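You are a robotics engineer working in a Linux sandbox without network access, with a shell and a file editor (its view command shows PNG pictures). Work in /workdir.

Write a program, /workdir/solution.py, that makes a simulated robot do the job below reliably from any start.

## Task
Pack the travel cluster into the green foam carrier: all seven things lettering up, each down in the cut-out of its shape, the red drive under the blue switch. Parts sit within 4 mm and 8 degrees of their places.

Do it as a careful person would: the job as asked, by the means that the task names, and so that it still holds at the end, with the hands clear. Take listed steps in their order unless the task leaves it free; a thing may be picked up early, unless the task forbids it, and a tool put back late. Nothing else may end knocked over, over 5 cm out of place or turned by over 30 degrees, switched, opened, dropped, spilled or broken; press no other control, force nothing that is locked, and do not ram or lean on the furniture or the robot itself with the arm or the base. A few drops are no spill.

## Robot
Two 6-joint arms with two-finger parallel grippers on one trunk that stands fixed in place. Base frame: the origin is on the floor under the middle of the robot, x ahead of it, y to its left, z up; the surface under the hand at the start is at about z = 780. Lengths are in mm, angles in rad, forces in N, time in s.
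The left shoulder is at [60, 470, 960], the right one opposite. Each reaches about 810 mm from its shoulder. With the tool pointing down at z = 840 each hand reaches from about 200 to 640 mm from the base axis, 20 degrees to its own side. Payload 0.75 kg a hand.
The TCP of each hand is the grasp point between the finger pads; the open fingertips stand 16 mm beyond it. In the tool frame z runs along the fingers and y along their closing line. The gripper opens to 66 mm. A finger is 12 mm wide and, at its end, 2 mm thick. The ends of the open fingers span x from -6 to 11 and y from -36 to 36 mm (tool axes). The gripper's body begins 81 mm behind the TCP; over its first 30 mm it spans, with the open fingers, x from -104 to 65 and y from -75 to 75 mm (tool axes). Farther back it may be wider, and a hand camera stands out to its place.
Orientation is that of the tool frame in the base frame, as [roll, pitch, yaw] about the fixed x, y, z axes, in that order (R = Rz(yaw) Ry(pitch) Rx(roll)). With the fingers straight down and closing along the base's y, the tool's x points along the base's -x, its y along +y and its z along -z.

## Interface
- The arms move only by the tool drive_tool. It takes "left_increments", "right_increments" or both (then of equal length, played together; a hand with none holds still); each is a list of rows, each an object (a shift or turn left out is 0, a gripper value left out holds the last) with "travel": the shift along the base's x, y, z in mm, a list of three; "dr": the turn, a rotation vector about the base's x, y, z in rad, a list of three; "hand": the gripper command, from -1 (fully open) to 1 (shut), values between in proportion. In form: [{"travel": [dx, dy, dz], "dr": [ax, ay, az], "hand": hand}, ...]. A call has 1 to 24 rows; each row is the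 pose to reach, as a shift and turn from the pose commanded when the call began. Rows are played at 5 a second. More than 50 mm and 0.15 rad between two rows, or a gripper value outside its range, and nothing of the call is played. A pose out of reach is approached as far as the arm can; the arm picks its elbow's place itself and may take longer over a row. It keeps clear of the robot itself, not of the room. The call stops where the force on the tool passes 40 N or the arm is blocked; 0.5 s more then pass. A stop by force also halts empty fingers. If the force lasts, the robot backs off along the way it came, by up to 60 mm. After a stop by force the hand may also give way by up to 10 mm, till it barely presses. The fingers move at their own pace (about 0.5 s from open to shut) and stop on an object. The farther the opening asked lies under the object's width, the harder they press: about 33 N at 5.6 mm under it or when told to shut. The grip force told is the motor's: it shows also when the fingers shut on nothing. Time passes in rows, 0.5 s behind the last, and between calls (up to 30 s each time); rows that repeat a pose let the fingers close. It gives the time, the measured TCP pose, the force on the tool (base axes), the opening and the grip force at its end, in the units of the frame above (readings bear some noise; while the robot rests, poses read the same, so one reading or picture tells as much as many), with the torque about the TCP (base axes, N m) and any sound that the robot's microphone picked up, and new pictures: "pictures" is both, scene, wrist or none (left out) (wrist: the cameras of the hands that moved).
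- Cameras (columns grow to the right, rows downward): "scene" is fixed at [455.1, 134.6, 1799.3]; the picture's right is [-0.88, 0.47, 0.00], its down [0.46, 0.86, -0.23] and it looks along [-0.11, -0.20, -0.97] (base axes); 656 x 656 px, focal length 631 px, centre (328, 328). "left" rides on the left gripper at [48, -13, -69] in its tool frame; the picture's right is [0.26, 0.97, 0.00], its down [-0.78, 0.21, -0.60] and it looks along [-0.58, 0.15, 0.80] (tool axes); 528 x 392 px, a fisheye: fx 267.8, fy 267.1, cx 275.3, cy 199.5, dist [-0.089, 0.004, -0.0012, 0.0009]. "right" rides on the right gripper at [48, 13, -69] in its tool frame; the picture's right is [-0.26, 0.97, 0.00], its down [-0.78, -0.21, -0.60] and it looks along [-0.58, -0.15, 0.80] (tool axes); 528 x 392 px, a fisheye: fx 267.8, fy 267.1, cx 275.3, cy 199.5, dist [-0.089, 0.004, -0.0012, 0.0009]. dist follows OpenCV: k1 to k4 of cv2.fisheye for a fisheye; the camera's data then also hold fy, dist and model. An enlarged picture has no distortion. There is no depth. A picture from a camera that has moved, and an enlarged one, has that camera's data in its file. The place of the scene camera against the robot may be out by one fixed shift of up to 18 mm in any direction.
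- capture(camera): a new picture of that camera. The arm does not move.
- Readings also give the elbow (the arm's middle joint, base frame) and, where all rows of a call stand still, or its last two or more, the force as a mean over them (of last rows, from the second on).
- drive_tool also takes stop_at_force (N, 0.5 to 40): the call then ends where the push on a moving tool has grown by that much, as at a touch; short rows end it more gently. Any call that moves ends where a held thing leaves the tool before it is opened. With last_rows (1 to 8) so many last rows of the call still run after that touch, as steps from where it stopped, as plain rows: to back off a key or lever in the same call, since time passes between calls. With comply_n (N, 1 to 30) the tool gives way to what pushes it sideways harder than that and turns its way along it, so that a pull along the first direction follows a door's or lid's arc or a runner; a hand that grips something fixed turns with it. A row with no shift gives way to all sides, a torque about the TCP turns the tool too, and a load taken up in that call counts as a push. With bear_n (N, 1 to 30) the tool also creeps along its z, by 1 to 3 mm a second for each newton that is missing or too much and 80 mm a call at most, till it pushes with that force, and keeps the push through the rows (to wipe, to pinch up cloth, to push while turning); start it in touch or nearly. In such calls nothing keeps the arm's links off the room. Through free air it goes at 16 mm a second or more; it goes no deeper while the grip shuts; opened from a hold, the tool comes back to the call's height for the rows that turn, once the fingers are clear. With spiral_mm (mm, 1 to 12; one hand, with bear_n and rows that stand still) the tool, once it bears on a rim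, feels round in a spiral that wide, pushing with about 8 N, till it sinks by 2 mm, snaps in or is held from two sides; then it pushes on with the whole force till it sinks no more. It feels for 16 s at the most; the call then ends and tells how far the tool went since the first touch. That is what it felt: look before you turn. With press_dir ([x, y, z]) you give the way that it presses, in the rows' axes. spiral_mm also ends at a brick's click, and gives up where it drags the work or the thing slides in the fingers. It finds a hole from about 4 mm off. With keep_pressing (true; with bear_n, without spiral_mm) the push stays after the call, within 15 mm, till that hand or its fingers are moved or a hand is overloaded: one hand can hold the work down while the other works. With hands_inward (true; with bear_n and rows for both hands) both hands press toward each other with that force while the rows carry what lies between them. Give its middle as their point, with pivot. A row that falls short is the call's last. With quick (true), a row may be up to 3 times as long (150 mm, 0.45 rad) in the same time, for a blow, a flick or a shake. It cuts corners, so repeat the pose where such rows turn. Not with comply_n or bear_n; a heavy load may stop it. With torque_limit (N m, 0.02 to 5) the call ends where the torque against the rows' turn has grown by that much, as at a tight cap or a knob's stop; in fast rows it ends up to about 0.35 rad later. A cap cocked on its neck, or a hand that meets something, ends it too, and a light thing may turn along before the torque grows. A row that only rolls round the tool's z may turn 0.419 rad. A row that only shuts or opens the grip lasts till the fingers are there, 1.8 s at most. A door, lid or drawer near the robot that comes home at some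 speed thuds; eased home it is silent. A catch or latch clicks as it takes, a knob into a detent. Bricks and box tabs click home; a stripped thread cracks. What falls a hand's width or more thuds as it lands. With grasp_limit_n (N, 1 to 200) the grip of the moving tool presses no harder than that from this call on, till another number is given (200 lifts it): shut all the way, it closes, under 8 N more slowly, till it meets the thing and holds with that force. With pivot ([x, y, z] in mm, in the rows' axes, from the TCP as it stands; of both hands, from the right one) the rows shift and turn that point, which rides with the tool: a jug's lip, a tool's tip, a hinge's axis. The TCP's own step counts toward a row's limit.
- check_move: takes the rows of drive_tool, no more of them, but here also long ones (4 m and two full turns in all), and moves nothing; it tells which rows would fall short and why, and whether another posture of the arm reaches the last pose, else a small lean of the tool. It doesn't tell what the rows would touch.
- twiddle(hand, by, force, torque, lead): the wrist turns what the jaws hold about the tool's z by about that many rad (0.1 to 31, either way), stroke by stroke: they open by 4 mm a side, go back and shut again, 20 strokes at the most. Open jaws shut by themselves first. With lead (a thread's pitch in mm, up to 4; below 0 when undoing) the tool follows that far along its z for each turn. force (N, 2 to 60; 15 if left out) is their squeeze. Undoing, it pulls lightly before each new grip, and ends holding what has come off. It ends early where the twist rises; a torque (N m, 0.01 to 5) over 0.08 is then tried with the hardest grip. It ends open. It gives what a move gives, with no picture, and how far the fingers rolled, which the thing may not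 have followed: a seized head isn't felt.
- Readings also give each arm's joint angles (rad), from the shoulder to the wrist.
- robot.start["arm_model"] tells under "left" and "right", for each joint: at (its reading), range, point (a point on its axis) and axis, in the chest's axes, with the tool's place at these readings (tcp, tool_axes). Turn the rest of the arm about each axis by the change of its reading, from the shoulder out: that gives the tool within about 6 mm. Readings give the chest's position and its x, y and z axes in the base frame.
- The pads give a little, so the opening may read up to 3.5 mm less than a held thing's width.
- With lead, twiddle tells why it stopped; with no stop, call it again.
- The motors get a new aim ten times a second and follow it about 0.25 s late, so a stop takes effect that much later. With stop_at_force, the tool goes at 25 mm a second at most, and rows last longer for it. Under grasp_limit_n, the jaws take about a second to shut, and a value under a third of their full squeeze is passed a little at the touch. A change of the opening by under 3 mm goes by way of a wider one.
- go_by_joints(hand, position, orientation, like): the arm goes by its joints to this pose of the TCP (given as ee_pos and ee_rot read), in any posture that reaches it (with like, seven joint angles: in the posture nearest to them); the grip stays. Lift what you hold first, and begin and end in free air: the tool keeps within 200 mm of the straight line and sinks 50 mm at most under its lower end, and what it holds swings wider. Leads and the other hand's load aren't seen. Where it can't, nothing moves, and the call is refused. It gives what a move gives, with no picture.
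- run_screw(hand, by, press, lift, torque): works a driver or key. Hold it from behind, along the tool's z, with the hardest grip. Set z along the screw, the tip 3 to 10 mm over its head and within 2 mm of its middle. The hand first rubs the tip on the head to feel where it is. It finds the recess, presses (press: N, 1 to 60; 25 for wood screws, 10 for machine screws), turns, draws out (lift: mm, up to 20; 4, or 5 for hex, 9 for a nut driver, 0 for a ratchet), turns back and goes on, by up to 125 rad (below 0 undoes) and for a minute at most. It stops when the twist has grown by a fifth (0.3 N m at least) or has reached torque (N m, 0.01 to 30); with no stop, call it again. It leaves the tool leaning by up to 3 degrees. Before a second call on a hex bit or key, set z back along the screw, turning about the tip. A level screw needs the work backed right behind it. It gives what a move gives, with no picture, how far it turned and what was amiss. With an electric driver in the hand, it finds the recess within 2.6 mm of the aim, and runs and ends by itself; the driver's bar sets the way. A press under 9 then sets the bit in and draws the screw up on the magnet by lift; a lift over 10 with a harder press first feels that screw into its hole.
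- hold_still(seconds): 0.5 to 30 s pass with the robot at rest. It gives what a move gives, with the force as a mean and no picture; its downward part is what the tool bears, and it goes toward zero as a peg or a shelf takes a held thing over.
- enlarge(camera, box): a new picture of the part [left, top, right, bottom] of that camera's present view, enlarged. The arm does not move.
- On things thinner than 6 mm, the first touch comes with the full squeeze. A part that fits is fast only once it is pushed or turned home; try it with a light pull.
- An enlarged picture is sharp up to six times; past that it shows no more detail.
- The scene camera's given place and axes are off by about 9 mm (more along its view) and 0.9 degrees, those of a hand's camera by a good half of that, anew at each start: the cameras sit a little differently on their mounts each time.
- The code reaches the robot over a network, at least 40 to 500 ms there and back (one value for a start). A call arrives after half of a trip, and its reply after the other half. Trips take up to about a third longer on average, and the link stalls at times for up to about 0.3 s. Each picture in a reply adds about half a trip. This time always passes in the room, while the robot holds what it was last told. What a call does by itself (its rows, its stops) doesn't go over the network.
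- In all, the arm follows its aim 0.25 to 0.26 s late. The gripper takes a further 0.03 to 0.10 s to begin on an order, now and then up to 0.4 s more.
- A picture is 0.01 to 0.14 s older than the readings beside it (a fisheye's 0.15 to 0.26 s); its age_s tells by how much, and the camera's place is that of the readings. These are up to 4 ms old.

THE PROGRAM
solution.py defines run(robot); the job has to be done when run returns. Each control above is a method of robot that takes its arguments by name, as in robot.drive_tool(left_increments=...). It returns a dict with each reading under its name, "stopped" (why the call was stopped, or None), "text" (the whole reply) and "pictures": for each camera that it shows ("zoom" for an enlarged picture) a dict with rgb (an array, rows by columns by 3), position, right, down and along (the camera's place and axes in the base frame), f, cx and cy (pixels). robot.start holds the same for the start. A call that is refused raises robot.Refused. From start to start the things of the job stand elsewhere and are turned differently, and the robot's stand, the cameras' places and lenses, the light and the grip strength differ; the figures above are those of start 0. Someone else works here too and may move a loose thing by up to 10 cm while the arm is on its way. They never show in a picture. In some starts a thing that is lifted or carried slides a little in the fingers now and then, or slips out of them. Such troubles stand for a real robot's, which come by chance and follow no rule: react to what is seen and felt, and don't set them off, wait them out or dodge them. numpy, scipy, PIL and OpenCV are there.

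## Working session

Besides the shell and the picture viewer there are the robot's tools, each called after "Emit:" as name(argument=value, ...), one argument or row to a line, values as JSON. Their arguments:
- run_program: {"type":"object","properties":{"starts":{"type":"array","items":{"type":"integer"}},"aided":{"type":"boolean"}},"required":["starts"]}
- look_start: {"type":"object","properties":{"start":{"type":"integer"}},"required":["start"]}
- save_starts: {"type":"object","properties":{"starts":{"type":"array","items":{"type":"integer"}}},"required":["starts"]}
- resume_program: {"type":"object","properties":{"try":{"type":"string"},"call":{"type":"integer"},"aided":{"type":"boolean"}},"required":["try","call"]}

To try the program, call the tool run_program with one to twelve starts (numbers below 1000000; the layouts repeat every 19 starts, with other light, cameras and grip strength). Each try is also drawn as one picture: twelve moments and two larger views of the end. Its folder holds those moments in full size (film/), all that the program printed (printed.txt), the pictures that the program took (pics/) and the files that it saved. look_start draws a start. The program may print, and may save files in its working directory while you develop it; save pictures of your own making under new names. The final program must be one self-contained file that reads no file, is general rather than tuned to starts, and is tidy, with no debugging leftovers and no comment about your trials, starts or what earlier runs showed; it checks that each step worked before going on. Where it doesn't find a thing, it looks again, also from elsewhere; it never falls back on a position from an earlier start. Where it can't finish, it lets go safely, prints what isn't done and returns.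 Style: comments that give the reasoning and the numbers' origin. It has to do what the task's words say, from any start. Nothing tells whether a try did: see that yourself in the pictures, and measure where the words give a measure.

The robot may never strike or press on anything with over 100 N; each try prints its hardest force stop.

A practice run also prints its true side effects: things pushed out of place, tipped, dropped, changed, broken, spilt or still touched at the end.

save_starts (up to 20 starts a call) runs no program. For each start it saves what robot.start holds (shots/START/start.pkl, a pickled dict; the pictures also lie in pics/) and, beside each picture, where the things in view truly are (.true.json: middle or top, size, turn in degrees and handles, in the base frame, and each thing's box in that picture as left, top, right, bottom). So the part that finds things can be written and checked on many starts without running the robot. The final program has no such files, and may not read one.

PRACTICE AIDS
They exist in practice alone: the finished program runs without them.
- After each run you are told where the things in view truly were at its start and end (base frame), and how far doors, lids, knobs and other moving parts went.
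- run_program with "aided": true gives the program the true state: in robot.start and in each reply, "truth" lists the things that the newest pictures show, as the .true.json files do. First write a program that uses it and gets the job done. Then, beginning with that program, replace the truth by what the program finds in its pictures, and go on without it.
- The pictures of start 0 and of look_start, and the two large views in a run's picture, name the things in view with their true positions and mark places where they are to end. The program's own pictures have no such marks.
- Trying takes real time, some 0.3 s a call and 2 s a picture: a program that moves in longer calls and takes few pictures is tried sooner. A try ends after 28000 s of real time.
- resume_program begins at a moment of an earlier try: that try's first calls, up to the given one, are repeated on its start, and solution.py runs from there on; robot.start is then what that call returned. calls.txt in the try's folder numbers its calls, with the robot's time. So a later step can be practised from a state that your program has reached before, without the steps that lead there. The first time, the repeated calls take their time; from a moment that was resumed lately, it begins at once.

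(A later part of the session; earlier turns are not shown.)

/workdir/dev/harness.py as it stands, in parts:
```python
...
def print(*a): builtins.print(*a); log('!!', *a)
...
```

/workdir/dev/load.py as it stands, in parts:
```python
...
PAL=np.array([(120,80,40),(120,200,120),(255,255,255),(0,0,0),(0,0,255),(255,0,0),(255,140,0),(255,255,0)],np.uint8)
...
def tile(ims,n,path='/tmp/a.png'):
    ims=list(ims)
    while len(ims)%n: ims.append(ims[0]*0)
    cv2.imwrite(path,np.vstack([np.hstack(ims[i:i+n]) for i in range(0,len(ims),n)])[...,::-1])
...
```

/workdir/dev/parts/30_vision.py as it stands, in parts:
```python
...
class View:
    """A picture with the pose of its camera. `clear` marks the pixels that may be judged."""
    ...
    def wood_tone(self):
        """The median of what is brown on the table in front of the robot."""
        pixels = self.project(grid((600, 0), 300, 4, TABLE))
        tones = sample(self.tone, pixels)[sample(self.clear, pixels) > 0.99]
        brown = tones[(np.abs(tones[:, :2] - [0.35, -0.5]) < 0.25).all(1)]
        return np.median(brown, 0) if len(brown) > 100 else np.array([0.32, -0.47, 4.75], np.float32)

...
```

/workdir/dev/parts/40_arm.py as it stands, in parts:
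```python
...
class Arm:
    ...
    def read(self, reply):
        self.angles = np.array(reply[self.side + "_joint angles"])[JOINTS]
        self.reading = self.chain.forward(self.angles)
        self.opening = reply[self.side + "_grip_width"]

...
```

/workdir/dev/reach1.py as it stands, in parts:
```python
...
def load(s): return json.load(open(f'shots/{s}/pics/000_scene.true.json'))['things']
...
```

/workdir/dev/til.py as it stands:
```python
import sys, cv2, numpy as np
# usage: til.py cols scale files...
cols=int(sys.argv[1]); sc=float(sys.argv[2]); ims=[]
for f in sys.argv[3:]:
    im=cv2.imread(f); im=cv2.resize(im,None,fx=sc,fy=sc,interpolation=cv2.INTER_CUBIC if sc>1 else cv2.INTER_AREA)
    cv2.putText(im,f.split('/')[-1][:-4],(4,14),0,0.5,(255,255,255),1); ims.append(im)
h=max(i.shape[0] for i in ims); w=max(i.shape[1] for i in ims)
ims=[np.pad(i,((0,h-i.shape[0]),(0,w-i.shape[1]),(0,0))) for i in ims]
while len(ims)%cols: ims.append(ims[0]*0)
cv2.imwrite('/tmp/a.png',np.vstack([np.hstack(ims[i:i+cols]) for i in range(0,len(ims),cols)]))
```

```bash
cd /workdir/runs; sed -n 167,212p 027_start117/log.txt | cut -c1-200; sed -n 1079,1130p 027_start117/log.txt | cut -c1-200
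```

```text
== pack orange battery from [ 359.8 -499.8  780. ] right lean -0 t=302 cpu=17 mem=336
    go right [ 363.8 -498.4  885. ] miss [ 3.2  1.7  2.4 -0.4 -0.8  0.5] open 39.9 
      #34 W orange battery at [ 360.4 -502.2  778.6] yaw 18.3 tilt 1.0 moved [-0.3 -2.4 -1.4  0.8 -0.5 -2.4] q 1.00 157 n1
    go right [ 364.3 -501.3  834.6] miss [-1.1 -2.1 -0.3 -0.3  0.2 -0.3] open 39.9 
      #35 W orange battery at [ 360.1 -503.5  779. ] yaw 17.9 tilt 0.7 moved [-0.5 -0.8  0.3  0.6 -0.2 -0.4] q 0.99 155 n1
    go right [ 364.  -502.5  835. ] miss [ 1.  -0.4  0.7 -0.  -0.4  0.4] open 39.9 
    go right [ 364.  -502.5  809. ] miss [ 0.  -1.5 -0.1 -0.4 -0.1  0.2] open 39.9 
    go right [ 364.5 -501.2  830.4] miss [ 1.6 -0.7  1.4 -0.2 -0.4 -0.2] open 23.4 
      #36 W orange battery at [ 359.7 -506.3  799.7] yaw 18.4 tilt 2.9 moved [-0.2 -3.3  0.4 -3.2 -0.4  0.3] q 0.97 162 n1
  -- insert corner [-1  1]
!! the right arm was stopped: stopped in row 10 (right hand): the held thing left the tool; the commanded pose is now the measured one
    go right [ 358.5 -402.   932.2] miss [ 3.8  0.1 -0.7 -0.1 -0.5  0. ] open 8.1 
    go right [ 224.2 -516.9 1116.1] miss [-2.8 -1.3 -1.5  0.1  0.2 -0.2] open 65.7 
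      #37 S carrier at [413.9 -45.  814.7] yaw -89.4 tilt 0.8 moved [-0.  -0.   0.7 -0.7  0.3  0. ] q 1.00 640 n1
      #37 S red drive at [ 289.  -172.5  779.5] yaw 81.7 tilt 0.3 moved [-2.   2.2 -0.5 -0.2  0.2  3.7] q 0.96 161 n1
      #37 S blue switch at [496.8 222.6 779.7] yaw 2.5 tilt 0.2 moved [-1.2 -0.4 -0.3  0.2  0.1  2.5] q 1.00 223 n1
      #37 S white node at [ 530.7 -294.8  779.6] yaw -0.7 tilt 0.8 moved [ 0.7  0.2 -0.4 -0.8 -0.  -0.7] q 0.98 173 n1
      #37 S white node at [ 352.2 -475.7  780. ] yaw 44.7 tilt 0.1 moved [-0.9 -3.8  0.   0.1  0.  -3.3] q 0.15 27 n3
      #37 S orange battery at [ 354.5 -465.5  780. ] yaw 30.0 tilt 0.2 moved [ -5.6 -10.7   0.   -0.   -0.2  12. ] q 0.97 181 n1
      #37 S orange battery[24. 24. 97.] at [ 385.9 -447.6  780.4] yaw 27.3 tilt 0.1 moved [-26.9  -2.4   0.4   0.   -0.   -2.7] q 0.93 173 n3
      #37 S black charger at [ 556.8 -139.3  779.9] yaw 28.3 tilt 0.2 moved [-1.   0.8 -0.1  0.2  0.  -1.7] q 0.94 137 n1
      #37 S black charger at [ 236.3 -132.5  780. ] yaw 45.6 tilt 0.0 moved [ 2.2  4.3  0.   0.  -0.  -2.4] q 0.35 51 n3
  survey carrier [413.9 -45. ] -89.4 [('switch', 497.0, 222.0, 780.0, 2), ('node', 531.0, -294.0, 780.0, -1), ('charger', 557.0, -139.0, 780.0, 28), ('drive', 289.0, -172.0, 780.0, 82), ('battery[24. 
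== relay orange battery from [ 385.7 -447.8  780. ] to [ 386. -448.] right lean -0 t=328 cpu=20 mem=336
    go right [ 389.5 -445.8  958. ] miss [ 3.2  0.5  4.1 -0.2 -0.5  0.5] open 39.9 
      #38 W orange battery[24. 24. 97.] at [ 367.7 -459.9  781.4] yaw 29.1 tilt 1.6 moved [-21.6  -2.5   1.4  -1.1   1.2   1.7] q 0.54 101 n3
      #38 W orange battery at [ 415.4 -394.4  767.2] yaw 111.8 tilt 1.3 moved [ 14.8  -8.4 -12.8  -0.6   1.1 -14.2] q 0.28 47 n3
      #38 W orange battery at [ 459.  -526.7  781.5] yaw 112.9 tilt 0.3 moved [ 1.3  3.   1.5  0.2 -0.2 -7.1] q 0.10 18 n3
      #38 W orange battery at [ 348.4 -385.7  780.9] yaw 89.9 tilt 0.1 moved [-4.4 -1.2  0.9  0.  -0.1 -0.1] q 0.05 10 n3
      #38 W orange battery at [ 271.  -376.3  780.8] yaw 89.8 tilt 0.4 moved [ 2.5  3.8  0.8  0.4  0.1 -0.2] q 0.29 26 n3
      #38 W orange battery[24. 24. 97.] at [ 473.1 -390.4  784. ] yaw 1.7 tilt 2.7 moved [11.9 -0.6  4.  -2.7 -0.2  1.7] q 0.37 70 n3
      #38 W orange battery[24. 24. 97.] at [ 264.7 -383.2  779.8] yaw 0.5 tilt 0.4 moved [-21.5 -11.   -0.2   0.3  -0.3   0.5] q 0.12 8 n3
      #38 W orange battery[24. 24. 97.] at [ 264.7 -383.2  779.8] yaw 0.5 tilt 0.4 moved [-21.5 -11.   -0.2   0.3  -0.3   0.5] q 0.12 8 n3
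      #38 W orange battery[24. 24. 97.] at [ 376.8 -312.8  780.3] yaw 51.8 tilt 2.5 moved [ 7.6  9.5  0.3 -2.3 -1.   3.7] q 0.20 28 n3
      #38 W orange battery[24. 24. 97.] at [ 295.7 -438.1  780.2] yaw -0.6 tilt 0.0 moved [-10.6  -0.9   0.2   0.   -0.   -0.6] q 0.06 5 n3
!! the orange battery is no longer where it was
    go right [ 224.2 -516.9 1116.1] miss [-3.1 -1.2 -5.2  0.3  0.3 -0.4] open 65.7 
      #39 S carrier at [413.9 -45.  814.7] yaw -89.4 tilt 0.8 moved [-0.  -0.   0.7 -0.7  0.3 -0. ] q 1.00 640 n1
      #39 S red drive at [ 289.  -172.5  779.4] yaw 81.8 tilt 0.3 moved [-2.   2.2 -0.6 -0.2  0.2  3.8] q 0.96 161 n1
      #39 S blue switch at [496.9 222.6 779.8] yaw 2.5 tilt 0.2 moved [-1.1 -0.4 -0.2  0.2  0.1  2.5] q 1.00 222 n1
      #39 S white node at [ 530.7 -294.9  779.6] yaw -0.7 tilt 0.8 moved [ 0.7  0.1 -0.4 -0.8 -0.  -0.7] q 0.98 173 n1
      #39 S white node at [ 353.5 -483.   779.9] yaw 28.8 tilt 0.1 moved [ -5.5  -9.6  -0.1  -0.1  -0.  -19.2] q 0.41 73 n3
      #39 S orange battery at [ 350.4 -456.9  780.3] yaw 15.8 tilt 0.1 moved [-6.8 -1.4  0.3 -0.1 -0.1 -2.2] q 0.35 65 n3
      #39 S orange battery[24. 24. 97.] at [ 386.  -447.5  780.4] yaw 27.4 tilt 0.1 moved [-26.8  -2.4   0.4   0.1  -0.   -2.6] q 0.92 172 n3
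      #39 S black charger at [ 556.8 -139.3  779.9] yaw 28.3 tilt 0.3 moved [-0.9  0.7 -0.1  0.3  0.  -1.7] q 0.94 137 n1
      #39 S black charger at [ 236.  -132.4  780.2] yaw 45.7 tilt 0.1 moved [ 4.   6.2  0.2  0.  -0.  -2.3] q 0.38 56 n3
== relay orange battery from [ 399.3 -439.9  780. ] to [ 402. -432.] right lean -20 t=1552 cpu=129 mem=341
    go right [ 428.4 -426.4  952.8] miss [ 3.6  0.6  4.   0.2 -0.2 -0.1] open 39.9 
      #153 W orange battery[24. 24. 97.] at [ 378.3 -447.6  768.6] yaw 28.1 tilt 5.7 moved [-22.3   1.9 -11.4  -5.   -2.6   3.1] q 0.80 149 n3
!! the orange battery lies otherwise than was planned for
    go right [ 224.2 -516.9 1116.1] miss [-3.3  0.3 -5.8 -0.   0.5 -0.1] open 66.0 
      #154 S carrier at [394.6 -31.  816.2] yaw -79.4 tilt 0.6 moved [-0.   0.   2.2 -0.6  0.2 -0. ] q 0.99 699 n1
      #154 S orange battery at [ 348.3 -453.2  779.9] yaw 23.5 tilt 0.3 moved [-7.7  2.8 -0.1 -0.3  0.   5.5] q 0.37 69 n3
      #154 S orange battery[24. 24. 97.] at [ 386.  -447.5  780.4] yaw 27.3 tilt 0.1 moved [-26.8  -2.4   0.4   0.   -0.1  -2.7] q 0.92 172 n3
  survey carrier [394.6 -31. ] -79.4 [('battery[24. 24. 97.]', 371.0, -442.0, 780.0, 28)] clutter 278 packed 6
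== relay orange battery from [ 370.6 -441.9  780. ] to [ 370. -448.] right lean -0 t=1562 cpu=130 mem=341
    go right [ 374.3 -439.9  958. ] miss [ 3.6  0.1  3.  -0.2 -0.6  0.2] open 39.9 
      #155 W orange battery[24. 24. 97.] at [ 358.9 -449.3  780. ] yaw 27.8 tilt 2.7 moved [-13.8  -1.1  -0.    2.6  -0.8  -0.3] q 0.30 56 n3
      #155 W orange battery at [ 509.5 -454.1  776.3] yaw 122.7 tilt 0.9 moved [-8.1  4.  -3.7 -0.4 -0.8 -9.3] q 0.28 32 n3
      #155 W orange battery at [ 394.4 -349.1  783.2] yaw 88.5 tilt 0.4 moved [ 6.3 -4.8  3.2 -0.2 -0.4 -1.5] q 0.24 24 n3
      #155 W orange battery at [ 276.4 -428.   780.5] yaw 131.1 tilt 0.6 moved [-9.8  8.2  0.5 -0.4  0.4 -6.9] q 0.35 30 n3
      #155 W orange battery[24. 24. 97.] at [ 287.9 -433.3  779.8] yaw 73.6 tilt 0.3 moved [ 0.4  6.5 -0.2  0.2  0.2  7.6] q 0.18 17 n3
      #155 W orange battery[24. 24. 97.] at [ 258.9 -384.2  778.7] yaw -0.8 tilt 1.7 moved [-17.2 -10.3  -1.3   1.3  -1.   -0.8] q 0.10 9 n3
      #155 W orange battery[24. 24. 97.] at [ 363.4 -314.3  780. ] yaw -0.5 tilt 0.1 moved [ 2.3 -0.5  0.   0.   0.1 -0.5] q 0.05 6 n3
      #155 W orange battery[24. 24. 97.] at [ 343.3 -363.6  782.4] yaw 88.4 tilt 1.9 moved [11.  -2.4  2.4 -1.8  0.6 10.4] q 0.26 48 n3
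      #155 W orange battery[24. 24. 97.] at [ 310.5 -322.9  779.8] yaw 54.2 tilt 0.3 moved [-7.1 -1.3 -0.2  0.2  0.2  0.2] q 0.04 7 n3
!! the orange battery is no longer where it was
    go right [ 224.2 -516.9 1116.1] miss [-3.6 -0.9 -2.4  0.1  0.1  0. ] open 66.0 
      #156 S carrier at [394.6 -31.  816.2] yaw -79.4 tilt 0.6 moved [-0.  -0.   2.2 -0.6  0.2  0. ] q 0.99 698 n1
      #156 S orange battery at [ 348.1 -453.1  779.9] yaw 23.7 tilt 0.4 moved [-7.8  2.9 -0.1 -0.3  0.1  5.7] q 0.37 68 n3
      #156 S orange battery[24. 24. 97.] at [ 386.2 -447.5  780.5] yaw 26.5 tilt 0.0 moved [-21.8 -15.5   0.5  -0.    0.   26.5] q 0.93 173 n3
  survey carrier [394.6 -31. ] -79.4 [('battery[24. 24. 97.]', 386.0, -448.0, 780.0, 27)] clutter 279 packed 6
== relay orange battery from [ 386.  -447.6  780. ] to [ 386. -432.] right lean -20 t=1574 cpu=133 mem=341
    go right [ 414.7 -433.3  952.8] miss [ 3.5 -0.9  4.4  0.2 -0.7 -0.2] open 39.9 
      #157 W orange battery[24. 24. 97.] at [ 380.  -447.2  766.4] yaw 28.6 tilt 9.3 moved [ -5.2   3.  -13.6  -5.3  -7.7   1.7] q 0.91 169 n3
    go right [ 373.  -437.4  893.5] miss [-2.4  1.7 -3.5 -0.3  0.6 -0.2] open 39.9 
      #158 W orange battery[24. 24. 97.] at [ 378.2 -450.2  766.3] yaw 23.3 tilt 10.4 moved [-3.  -1.8  0.2 -0.6 -0.9 -5.3] q 0.73 134 n3
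      #158 W orange battery at [ 409.4 -421.2  778.4] yaw 122.1 tilt 0.2 moved [ 0.3  5.4 -1.6 -0.1 -0.1 -3.9] q 0.04 4 n3
      #158 W orange battery at [ 489.8 -434.5  775.5] yaw 134.1 tilt 0.2 moved [ 5.5  0.6 -4.5 -0.  -0.2  2.1] q 0.07 13 n3
      #158 W orange battery at [ 420.9 -438.5  778.1] yaw 125.4 tilt 0.2 moved [-7.9  6.5 -1.9 -0.2 -0.  -0.6] q 0.04 4 n3
      #158 W orange battery at [ 375.2 -371.4  779.1] yaw 139.6 tilt 0.7 moved [-21.9  -5.9  -0.9   0.6  -0.4  -4.3] q 0.26 19 n3
      #158 W orange battery at [ 270.7 -386.2  781.5] yaw 85.2 tilt 0.5 moved [ 16.4   7.6   1.5   0.4   0.3 -16.8] q 0.18 26 n3
      #158 W orange battery at [ 266.8 -381.3  772. ] yaw 87.2 tilt 2.3 moved [-2.5  5.  -8.   2.2  0.8 -8.8] q 0.29 42 n3
      #158 W orange battery[24. 24. 97.] at [ 288.8 -433.4  781.7] yaw 2.6 tilt 1.9 moved [-11.7  -1.7   1.7  -0.8   1.8   2.6] q 0.20 29 n3
      #158 W orange battery[24. 24. 97.] at [ 371.7 -538.6  780. ] yaw 8.1 tilt 1.6 moved [-8.8  3.1 -0.   1.  -1.3  8.1] q 0.10 19 n3
      #158 W orange battery[24. 24. 97.] at [ 526.  -451.9  781.5] yaw 3.9 tilt 0.2 moved [ 8.  -0.2  1.5  0.2 -0.   3.9] q 0.18 25 n3
      #158 W orange battery[24. 24. 97.] at [ 453.5 -391.8  780. ] yaw 0.0 tilt 0.0 moved [ 8.  -0.1 -0.   0.   0.   0. ] q 0.01 1 n3
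      #158 W orange battery[24. 24. 97.] at [ 324.  -318.5  778.7] yaw -4.7 tilt 5.1 moved [-1.5  8.2 -1.3 -1.1  5.  -4.7] q 0.17 28 n3
      #158 W orange battery[24. 24. 97.] at [ 301.  -383.5  776.3] yaw 0.8 tilt 1.5 moved [15.5 -6.8 -3.7  1.   1.1  0.8] q 0.08 14 n3
    go right [ 374.9 -442.   891.5] miss [ 2.3 -0.2  1.6 -0.  -0.5  0. ] open 39.9 
    go right [ 366.8 -445.6  867. ] miss [-0.4  1.2 -1.4  0.2 -0.1  0.2] open 39.9 
!! the fingers have shut on nothing
    go right [ 381.3 -440.9  910.1] miss [-0.6  0.2  1.6 -0.   0.  -0.1] open 8.1 
    go right [ 224.2 -516.9 1116.1] miss [-2.9  0.  -3.3  0.1 -0.2  0.3] open 66.0 
      #159 S carrier at [394.6 -31.  816.2] yaw -79.4 tilt 0.6 moved [-0.   0.   2.2 -0.6  0.2 -0. ] q 0.99 699 n1
      #159 S orange battery at [ 352.2 -461.2  780.1] yaw 23.2 tilt 0.4 moved [-6.5 -6.   0.1 -0.4 -0.1  5.2] q 0.40 74 n3
      #159 S orange battery[24. 24. 97.] at [ 386.  -447.4  780.4] yaw 31.9 tilt 0.2 moved [-26.3  -5.1   0.4  -0.1  -0.1   7.9] q 0.90 169 n3
  survey carrier [394.6 -31. ] -79.4 [('battery[24. 24. 97.]', 386.0, -447.0, 780.0, 32)] clutter 280 packed 6
```

```bash
cd /workdir/runs; sed -n 1,62p 027_start106/log.txt | cut -c1-200 | grep -v " S "; sed -n 114,190p 027_start106/log.txt | cut -c1-200 | grep -v " S "
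```

```text
    go left [ 224.2  517.2 1115.9] miss [ 0.6  0.1 -5.5  1.3 -0.3 -0.4] open 65.9 
    go right [ 224.2 -516.8 1115.9] miss [-0.2 -0.7 -2.9 -0.2  0.6 -0.1] open 65.9 
    go left [444.1  38.6 980.5] miss [ 0.8 -1.4 17.2 -1.3 -1.   0.4] open 65.9 
      #2 W carrier at [544.6 -50.9 806.4] yaw 9.0 tilt 2.0 moved [ 9.3 14.1 -7.6  2.   0.3  1.3] q 1.00 509 n1
    go left [ 224.2  517.2 1115.9] miss [ -4.1   2.3 -16.2   0.2   1.4   0.3] open 65.9 
    go right [ 491.3 -104.9  980.5] miss [ 1.3  3.4 11.9  0.8 -1.3  0.4] open 65.9 
      #3 W carrier at [543.7 -51.8 797.8] yaw 7.2 tilt 3.1 moved [  8.4  13.3 -16.2   2.7   1.5  -0.4] q 0.96 487 n1
    go right [ 224.2 -516.8 1115.9] miss [ -1.7  -4.9 -12.6  -0.5   1.4  -0.6] open 65.9 
  shift [  9.2   7.5 -22.1] [(array([-0.9, -1.8, -1.3]), np.float64(3.4), np.float64(0.92)), (array([-3.1,  0.1,  0.4]), np.float64(16.6), np.float64(0.61))]
  survey carrier [546.5 -58.6] 7.6 [('node', 519.0, -453.0, 780.0, 66), ('switch', 349.0, 132.0, 780.0, 19), ('charger', 365.0, -230.0, 780.0, 49), ('battery', 520.0, -330.0, 780.0, 137), ('aerial', 3
== pack white node from [ 519.2 -453.   780. ] right lean -10 t=41 cpu=5 mem=203
    go right [ 526.7 -436.3  881.8] miss [ 5.5  2.2  5.5 -0.3 -0.8  0.4] open 54.1 
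      #5 W white node at [ 510.4 -457.1  773.7] yaw 64.8 tilt 0.9 moved [-7.3  6.4 -6.3  0.7 -0.5 -1.2] q 1.00 149 n1
    go right [ 514.8 -448.5  827.2] miss [-2.3  0.6 -1.  -0.1  0.2 -0.3] open 54.1 
      #6 W white node at [ 510.8 -457.3  774.5] yaw 64.4 tilt 1.1 moved [ 0.2 -0.1  0.8  1.  -0.3 -0.3] q 0.98 146 n1
    go right [ 513.4 -452.7  802.4] miss [-1.9 -0.2 -8.9 -0.1  0.5 -0.1] open 54.6 
    go right [ 513.4 -452.7  802.4] miss [-2.3 -0.1 -8.8 -0.1  0.7 -0.5] open 54.9 T
!! a finger has met something on its way down
    go right [ 520.5 -447.3  856. ] miss [ 3.6  0.6  9.4  0.1 -0.4  0.6] open 62.9 
    go right [ 224.2 -516.8 1115.9] miss [-4.8 -1.  -6.8  0.8 -0.2  0.4] open 65.9 
  survey carrier [546.5 -58.6] 7.6 [('node', 519.0, -453.0, 780.0, 66), ('switch', 349.0, 132.0, 780.0, 19), ('battery', 520.0, -330.0, 780.0, 137), ('charger', 365.0, -230.0, 780.0, 49), ('aerial', 3
== pack white node from [ 519.2 -453.   780. ] right lean 10 t=64 cpu=9 mem=206
    go right [ 515.1 -462.2  883.2] miss [ 5.   0.   8.2 -0.7 -1.   0.1] open 53.9 
      #8 W white node at [ 517.7 -453.3  779.5] yaw 64.3 tilt 0.8 moved [-0.9  1.3 -0.5  0.2 -0.8 -1.6] q 1.00 176 n1
    go right [ 517.  -455.   834.5] miss [-2.3  0.2 -0.3 -0.3  0.  -0.1] open 53.9 
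      #9 W white node at [ 516.8 -453.6  779.5] yaw 64.0 tilt 0.5 moved [-0.3  0.8  0.   0.4 -0.4 -0.3] q 1.00 177 n1
    go right [ 518.2 -451.1  808.9] miss [-0.1 -0.2 -7.   0.   0.3 -0. ] open 53.0 
    go right [ 518.2 -451.1  808.9] miss [-0.6 -0.5 -6.7 -0.1  0.3  0.2] open 52.3 T
!! a finger has met something on its way down
!! while clearing the hand: the right arm was stopped: stopped in row 2 (right hand): the force on the tool passed its limit at 40 N (the readings are from after the stop); the commanded pose is now t
    go right [ 512.8 -455.1  860.7] miss [-0.5  0.8  3.1  0.1  0.2 -0.3] open 65.9 
    go right [ 224.2 -516.8 1115.9] miss [-5.1  0.8 -7.2  0.8 -0.2  0.1] open 65.9 
  survey carrier [546.5 -58.6] 7.6 [('node', 519.0, -453.0, 780.0, 66), ('switch', 349.0, 132.0, 780.0, 19), ('battery', 520.0, -330.0, 780.0, 137), ('charger', 365.0, -230.0, 780.0, 49), ('aerial', 3
== drag carrier [-40. -80. -30.] right lean -20 t=185 cpu=16 mem=216
    go right [ 540.1 -129.2  891.8] miss [ 3.4  1.5 14.5  1.1 -2.1 -0.4] open 33.9 
      #24 W carrier at [540.3 -62.6 811. ] yaw 6.1 tilt 0.4 moved [-4.8 -6.  -3.   0.4 -0.2 -0.6] q 0.93 323 n1
    go right [ 551.7 -134.4  845.7] miss [ 1.5  2.1 -2.6 -0.1 -0.1 -0.1] open 33.9 
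      #25 W carrier at [541.7 -62.9 814.3] yaw 5.9 tilt 0.1 moved [ 1.6  0.   0.3 -0.1 -0.1 -0.2] q 0.96 263 n1
    go right [ 553.  -134.2  845.7] miss [ 0.4  1.6  3.3  0.2 -0.1  0.3] open 33.9 
    go right [ 561.8 -133.3  821.3] miss [ -0.8  -6.7 -15.5  -0.6   0.8  -0.6] open 33.4 
    go right [ 561.8 -133.3  821.3] miss [ -2.2  -7.6 -15.3  -0.8   1.5  -0.6] open 33.4 T
!! a finger has met something on its way down
!! while clearing the hand: the right arm was stopped: stopped in row 1 (right hand): the force on the tool passed its limit at 40 N (the readings are from after the stop); the commanded pose is now t
    go right [ 551.1 -132.3  879.7] miss [-0.5 -1.5  2.1 -0.1 -0.1  0. ] open 49.0 
    go right [ 224.2 -516.8 1115.9] miss [ -1.8  -3.4 -11.6   0.4  -2.1   0.2] open 65.9 
  survey carrier [544.9 -55.2] 6.8 [('node', 519.0, -453.0, 780.0, 66), ('switch', 349.0, 132.0, 780.0, 19), ('charger', 365.0, -230.0, 780.0, 49), ('battery', 520.0, -330.0, 780.0, 137), ('aerial', 3
== drag carrier [-40. -80. -30.] right lean -0 t=224 cpu=20 mem=216
    go right [ 477.5 -124.8  897. ] miss [ 4.4  2.5 11.3  1.1 -2.2  0.1] open 55.8 
      #27 W carrier at [533.9 -60.2 817.3] yaw 6.2 tilt 0.6 moved [-11.5  -3.7   3.3   0.6  -0.1  -0.6] q 0.95 237 n1
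    go right [ 465.8 -129.8  848. ] miss [-1.   0.3 -3.  -0.1  0.1  0.1] open 55.8 
      #28 W carrier at [535.4 -60.9 813.9] yaw 5.9 tilt 0.2 moved [ 1.5 -0.1 -0.1 -0.1 -0.1 -0.4] q 0.90 189 n1
    go right [ 466.7 -129.2  822. ] miss [  0.3   0.2 -16.3  -0.7   0.3  -1.5] open 54.6 
!! the right arm was stopped: stopped in row 4 (right hand): the force on the tool passed its limit at 40 N (the readings are from after the stop); the commanded pose is now the measured one
    go right [ 466.  -129.9  883.6] miss [-1.2 -0.4  5.5  0.  -0.1  0.1] open 65.0 
    go right [ 224.2 -516.8 1115.9] miss [ -0.7  -3.  -11.8   0.6  -2.1   0.1] open 65.0 
  survey carrier [544.9 -55.2] 6.8 [('node', 519.0, -453.0, 780.0, 66), ('switch', 349.0, 132.0, 780.0, 19), ('battery', 520.0, -330.0, 780.0, 137), ('charger', 365.0, -230.0, 780.0, 49), ('aerial', 3
== drag carrier [-40. -80. -30.] right lean -20 t=259 cpu=23 mem=219
    go right [ 540.8 -128.3  891.8] miss [ 5.5  1.6 14.8  1.  -2.3 -0.2] open 33.9 
      #30 W carrier at [540.8 -62.3 810.8] yaw 6.1 tilt 0.4 moved [-4.9 -6.7 -3.2 -0.4  0.2 -0.7] q 0.94 322 n1
    go right [ 552.6 -133.1  845.7] miss [-1.9  1.9 -1.6  0.2 -0.   0. ] open 33.9 
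      #31 W carrier at [542.6 -62.5 813.9] yaw 5.9 tilt 0.1 moved [ 1.5 -0.8 -0.1 -0.1 -0.1 -0.2] q 0.97 270 n1
    go right [ 562.7 -132.9  821.3] miss [ -3.4  -4.1 -16.2  -0.9   1.4  -0.5] open 33.4 
    go right [ 562.7 -132.9  821.3] miss [ -4.6  -5.4 -15.   -1.1   1.4  -0.3] open 33.3 T
!! a finger has met something on its way down
    go right [ 551.9 -132.6  877.9] miss [-0.1  2.8 12.1  0.3 -1.1  0.7] open 41.3 
    go right [ 224.2 -516.8 1115.9] miss [ -1.6  -3.  -10.6   0.5  -2.2   0.6] open 65.9 
  survey carrier [545.  -55.1] 6.8 [('node', 519.0, -453.0, 780.0, 66), ('switch', 349.0, 132.0, 780.0, 18), ('battery', 520.0, -330.0, 780.0, 137), ('charger', 365.0, -230.0, 780.0, 49), ('aerial', 3
== drag carrier [-40. -80. -30.] right lean -0 t=291 cpu=26 mem=219
    go right [ 477.6 -124.7  897. ] miss [ 6.   3.3 12.4  0.8 -2.4 -0.1] open 56.0 
      #33 W carrier at [533.8 -59.2 817.8] yaw 6.3 tilt 0.7 moved [-11.7  -2.8   3.8   0.7  -0.   -0.6] q 0.94 236 n1
    go right [ 465.8 -129.   848. ] miss [-2.7 -0.2 -3.9  0.   0.   0.2] open 56.0 
      #34 W carrier at [535.1 -60.6 813.2] yaw 5.9 tilt 0.2 moved [ 1.2 -0.7 -0.8 -0.2 -0.  -0.4] q 0.92 196 n1
    go right [ 466.5 -129.   822. ] miss [ -0.   -1.3 -15.7  -0.6   0.8  -2. ] open 54.6 
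!! the right arm was stopped: stopped in row 4 (right hand): the force on the tool passed its limit at 40 N (the readings are from after the stop); the commanded pose is now the measured one
    go right [ 466.4 -129.2  883.2] miss [-0.4 -0.7  5.   0.  -0.2 -0.1] open 65.1 
    go right [ 224.2 -516.8 1115.9] miss [ -0.4  -3.7 -12.3   0.8  -2.1   0. ] open 65.1 
  survey carrier [545.1 -55. ] 6.8 [('node', 519.0, -453.0, 780.0, 66), ('switch', 349.0, 132.0, 780.0, 19), ('charger', 365.0, -230.0, 780.0, 49), ('battery', 520.0, -330.0, 780.0, 137), ('aerial', 3
== relay black charger from [ 365.4 -230.1  780. ] to [ 418. -320.] right lean -0 t=316 cpu=29 mem=220
```

```bash
cd /workdir/dev; python3 til.py 3 1 ../runs/027_start117/dbg/{037,034,038,155,157}.png ../runs/027_start106/pics/000_right.png; cat load.py; ls; ls ../shots | wc -l
```

```text
import glob,pickle,json,time,sys
exec(''.join(open(f).read() for f in sorted(glob.glob('/workdir/dev/parts/[1-9]*.py'))))
np.set_printoptions(precision=2,suppress=True,linewidth=200)
U6=np.array([1,1,1,57.3,57.3,57.3])
PAL=np.array([(120,80,40),(120,200,120),(255,255,255),(0,0,0),(0,0,255),(255,0,0),(255,140,0),(255,255,0)],np.uint8)
def start(s): return pickle.load(open(f'/workdir/shots/{s}/start.pkl','rb'))
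def truth(s,c='scene'): return json.load(open(f'/workdir/shots/{s}/pics/000_{c}.true.json'))['things']
def tile(ims,n,path='/tmp/a.png'):
    ims=list(ims)
    while len(ims)%n: ims.append(ims[0]*0)
    cv2.imwrite(path,np.vstack([np.hstack(ims[i:i+n]) for i in range(0,len(ims),n)])[...,::-1])
def dots(im,uv,c=(255,0,255),k=1):
    for p in uv:
        x,y=int(round((p[0]+.5)*k-.5)),int(round((p[1]+.5)*k-.5))
        if 0<=x<im.shape[1] and 0<=y<im.shape[0]: im[y,x]=c
def ee(r,h): return pose(Rotation.from_euler('xyz',r[h+'_ee_rot']).as_matrix(),r[h+'_ee_pos'])
KINDS={'drive':DRIVE,'switch':SWITCH,'node':NODE,'battery':BATTERY,'charger':CHARGER,'aerial':AERIAL}
__pycache__
e_cfit.py
e_drags.py
e_edge.py
e_edge2.py
e_edge3.py
e_edge4.py
e_fing.py
e_letter.py
e_letter2.py
e_letter3.py
e_m2.py
e_moves.py
e_plan.py
e_rand.py
e_scene.py
e_servo.py
e_still.py
e_thing.py
e_tone.py
e_top.py
ed.py
ends.py
explore1.py
flip.py
harness.py
kin0.py
lay.py
lib0.py
load.py
mk.sh
parts
parts_019
parts_021
parts_022
parts_025
parts_v1
reach1.py
t_drag.py
t_ins.py
t_rake.py
t_servo.py
til.py
vis0.py
38
```

View /tmp/a.png

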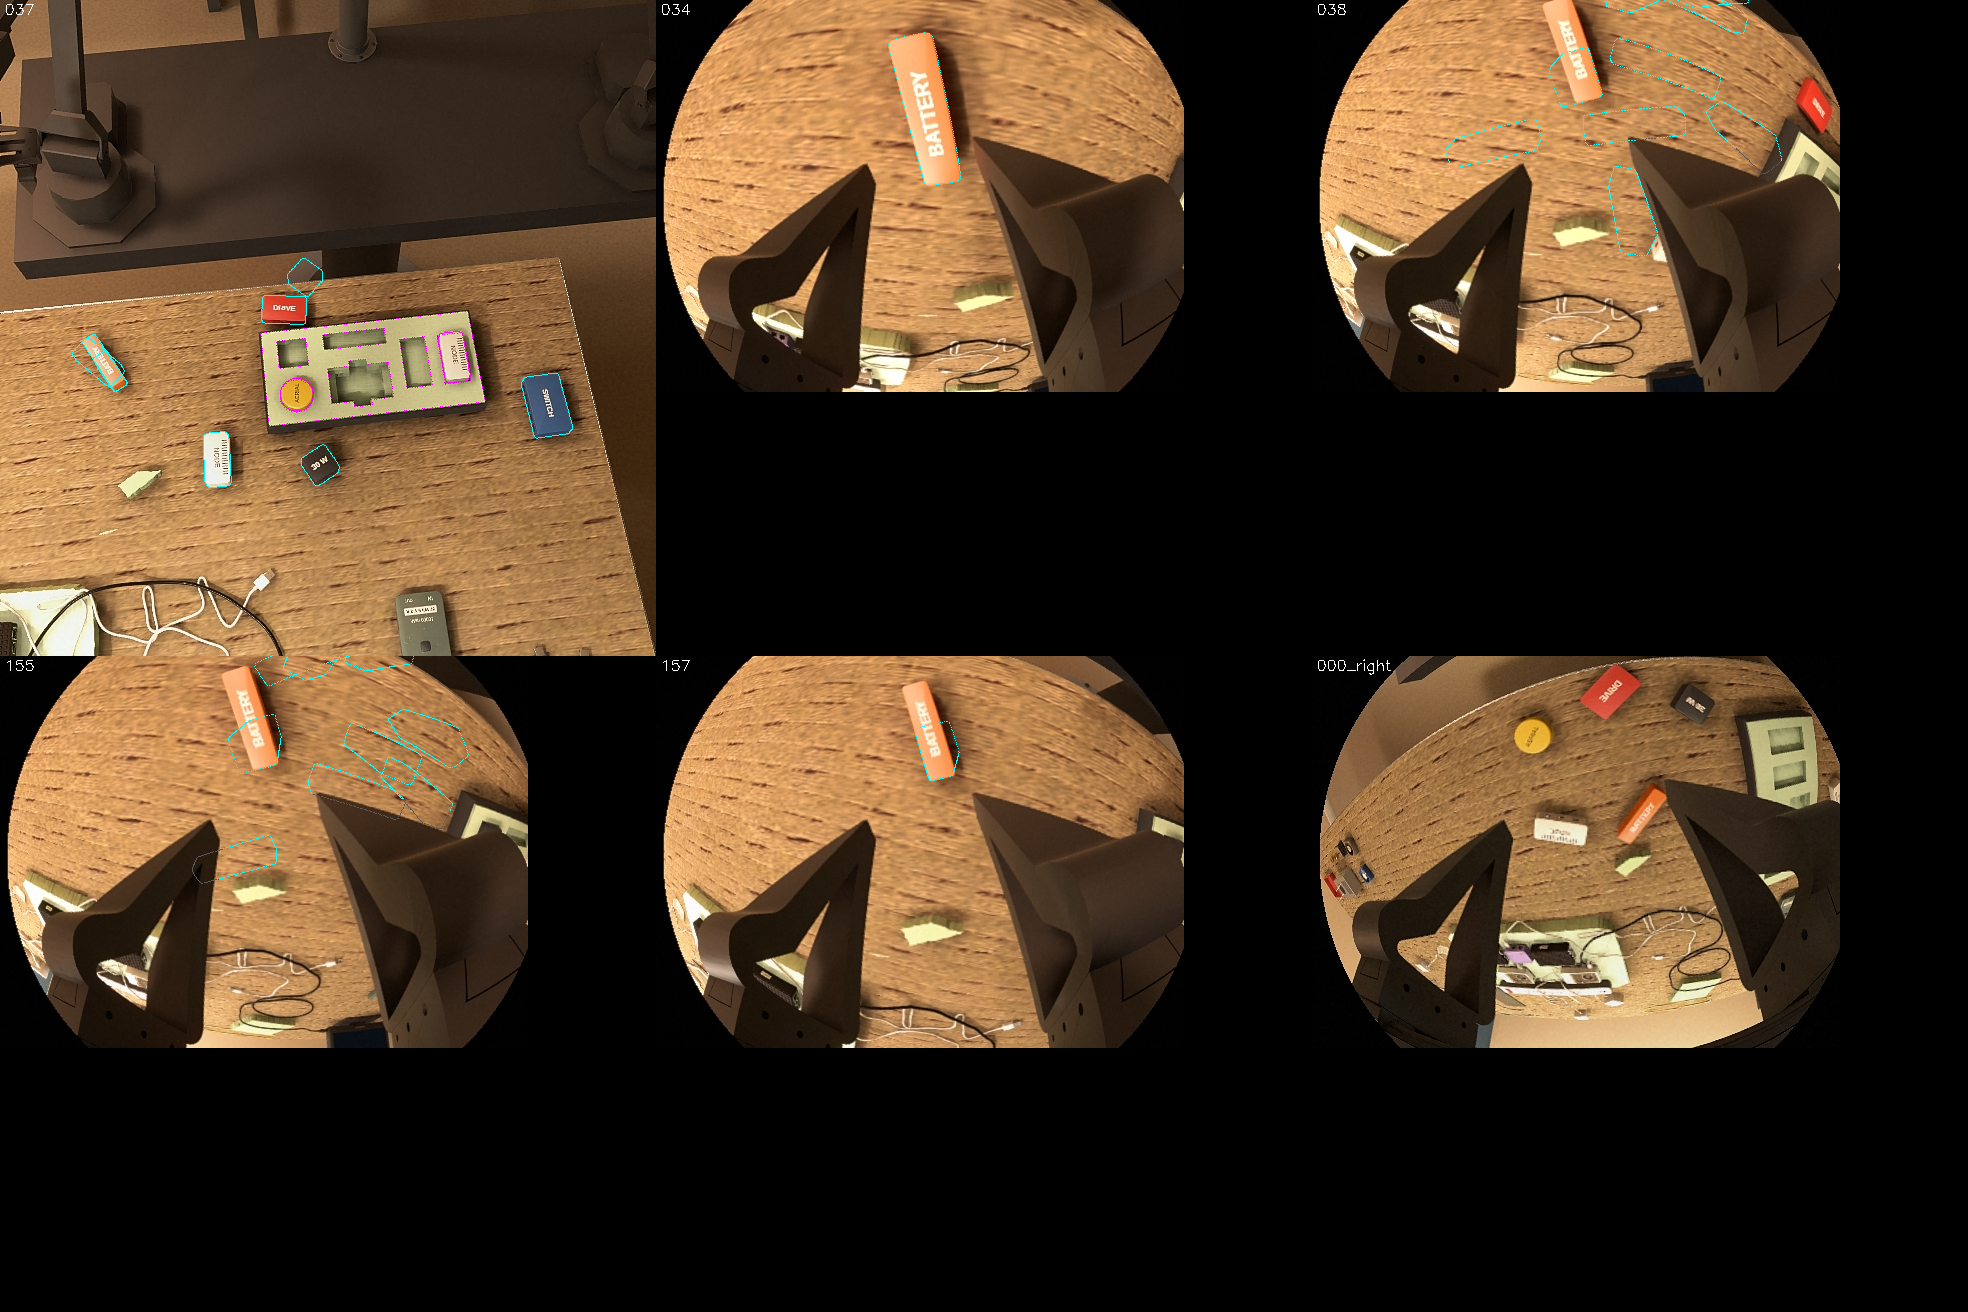

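```bash
cd /workdir/dev; cat > e_col.py <<'E'
exec(open('/workdir/dev/load.py').read())
def dbgview(f):
    d,fits=pickle.load(open(f,'rb'))
    pic={'rgb':d['rgb'],'dist':d['bend'],'f':d['focal'][0],'fy':d['focal'][1],'cx':d['centre'][0],'cy':d['centre'][1]}
    v=View(pic,d['pose'],d['wood'])
    if d['bend'] is not None and fits: v.clear=np.unpackbits(fits[0][4])[:v.clear.size].reshape(v.clear.shape).astype(np.float32)
    return v,fits
if __name__=='__main__':
    ims=[]
    for f in sys.argv[1:]:
        v,_=dbgview(f); print(f,v.wood,v.wood_tone()+v.wood)
        a,b=v.rgb,PAL[v.colours]
        if v.bend is None: a,b=a[200:592,:528],b[200:592,:528]
        ims+=[a,b]
    tile(ims,4)
E
python3 e_col.py ../runs/027_start117/dbg/{037,034,038,155}.pkl; cat e_fing.py
```

```text
../runs/027_start117/dbg/037.pkl [ 0.31 -0.47  4.84] [ 0.63 -0.94  9.59]
../runs/027_start117/dbg/034.pkl [ 0.3  -0.42  4.24] [ 0.62 -0.89  8.99]
../runs/027_start117/dbg/038.pkl [ 0.3  -0.42  4.24] [ 0.62 -0.89  8.99]
../runs/027_start117/dbg/155.pkl [ 0.3  -0.42  4.24] [ 0.62 -0.89  8.99]
from load import *
ims=[]
for s in range(38):
    st=start(s); out=str(s)
    for h in('left','right'):
        p=st['pictures'][h]; v=View(p,camera_pose(p)); T=ee(st,h); t=time.time()
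        T2,sh,n=fit_fingers(v,T,st[h+'_grip_width'])
        out+=f" | {difference(inverse(T)@T2,np.eye(4))*U6} {sh:.2f} {n} wood {v.wood}"
        if s<6:
            w=v.without([apply(T2,finger(P,sd,66)) for P in FINGER_PARTS for sd in(-1,1)])
            im=v.rgb.copy(); im[w.clear==0]=im[w.clear==0]//2+np.array([0,0,90],'u1'); ims.append(im)
    print(out,round(time.time()-t,2))
tile(ims,3)
```

View /tmp/a.png

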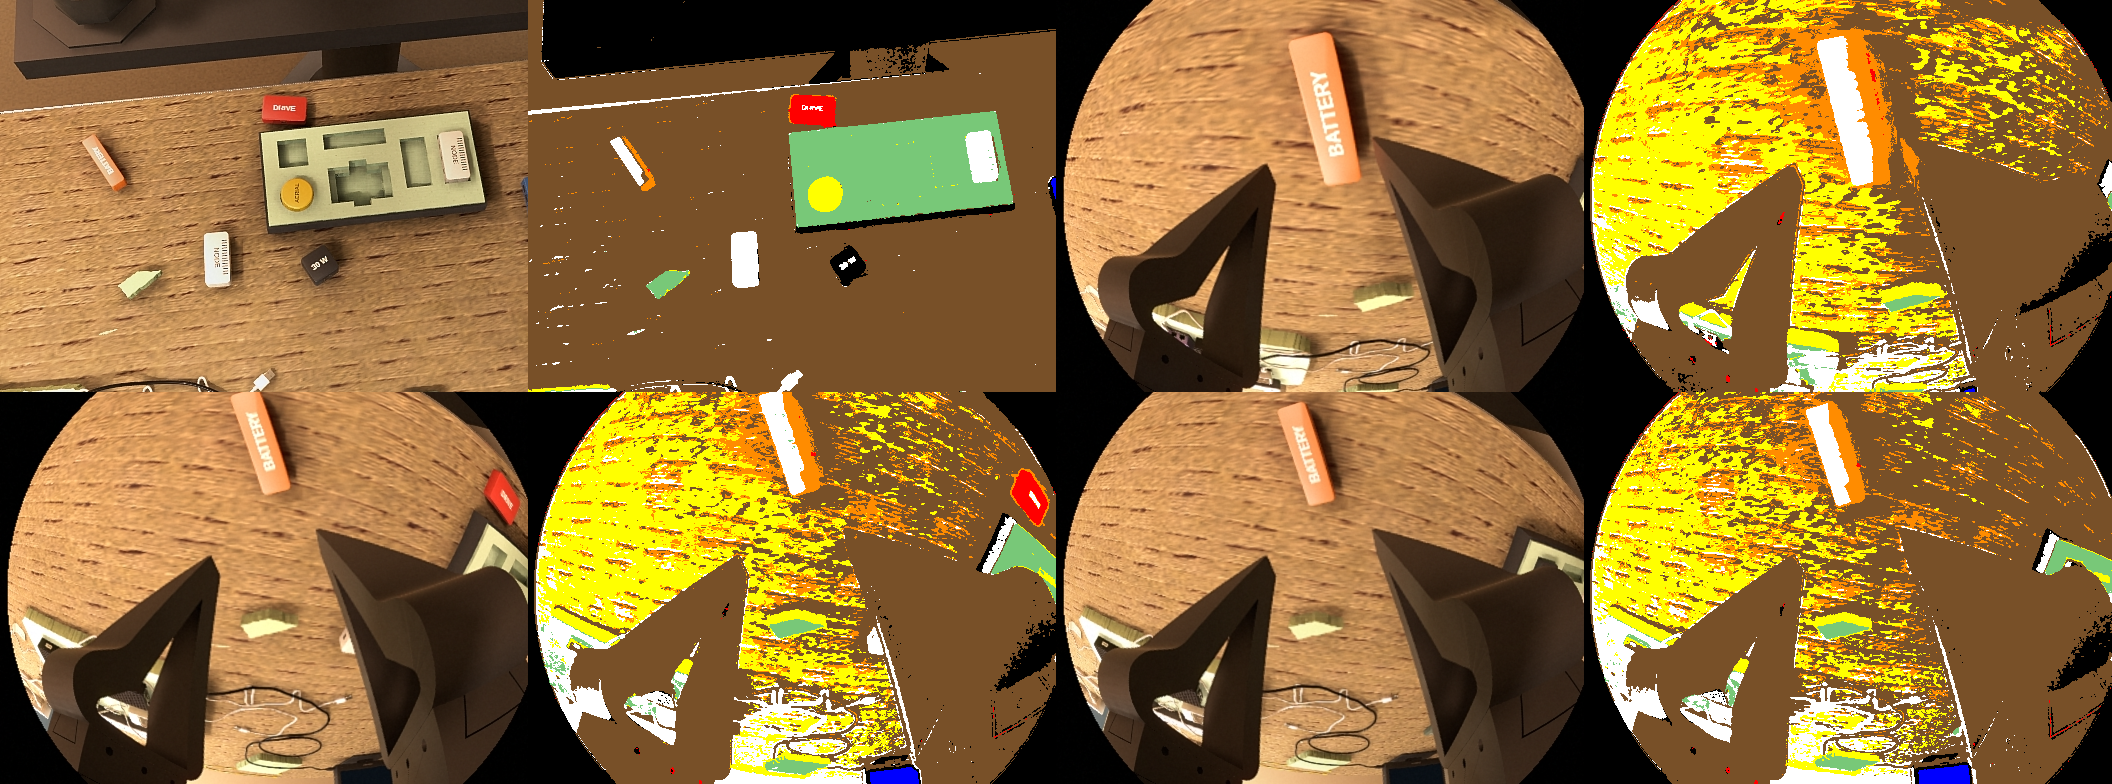

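Emit:
save_starts(
  starts=[106,117,98,94,95,96,97,99,100,101,103,104,105,108,112,136,89,93,79,74],
)

```text
shots/106: start.pkl, pics/000_scene.true.json, pics/000_right.true.json, pics/000_left.true.json
shots/117: start.pkl, pics/000_scene.true.json, pics/000_right.true.json, pics/000_left.true.json
shots/98: start.pkl, pics/000_scene.true.json, pics/000_right.true.json, pics/000_left.true.json
shots/94: start.pkl, pics/000_scene.true.json, pics/000_right.true.json, pics/000_left.true.json
shots/95: start.pkl, pics/000_scene.true.json, pics/000_right.true.json, pics/000_left.true.json
shots/96: start.pkl, pics/000_scene.true.json, pics/000_right.true.json, pics/000_left.true.json
shots/97: start.pkl, pics/000_scene.true.json, pics/000_right.true.json, pics/000_left.true.json
shots/99: start.pkl, pics/000_scene.true.json, pics/000_right.true.json, pics/000_left.true.json
shots/100: start.pkl, pics/000_scene.true.json, pics/000_right.true.json, pics/000_left.true.json
shots/101: start.pkl, pics/000_scene.true.json, pics/000_right.true.json, pics/000_left.true.json
shots/103: start.pkl, pics/000_scene.true.json, pics/000_right.true.json, pics/000_left.true.json
shots/104: start.pkl, pics/000_scene.true.json, pics/000_right.true.json, pics/000_left.true.json
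shots/105: start.pkl, pics/000_scene.true.json, pics/000_right.true.json, pics/000_left.true.json
shots/108: start.pkl, pics/000_scene.true.json, pics/000_right.true.json, pics/000_left.true.json
shots/112: start.pkl, pics/000_scene.true.json, pics/000_right.true.json, pics/000_left.true.json
shots/136: start.pkl, pics/000_scene.true.json, pics/000_right.true.json, pics/000_left.true.json
shots/89: start.pkl, pics/000_scene.true.json, pics/000_right.true.json, pics/000_left.true.json
shots/93: start.pkl, pics/000_scene.true.json, pics/000_right.true.json, pics/000_left.true.json
shots/79: start.pkl, pics/000_scene.true.json, pics/000_right.true.json, pics/000_left.true.json
shots/74: start.pkl, pics/000_scene.true.json, pics/000_right.true.json, pics/000_left.true.json
```

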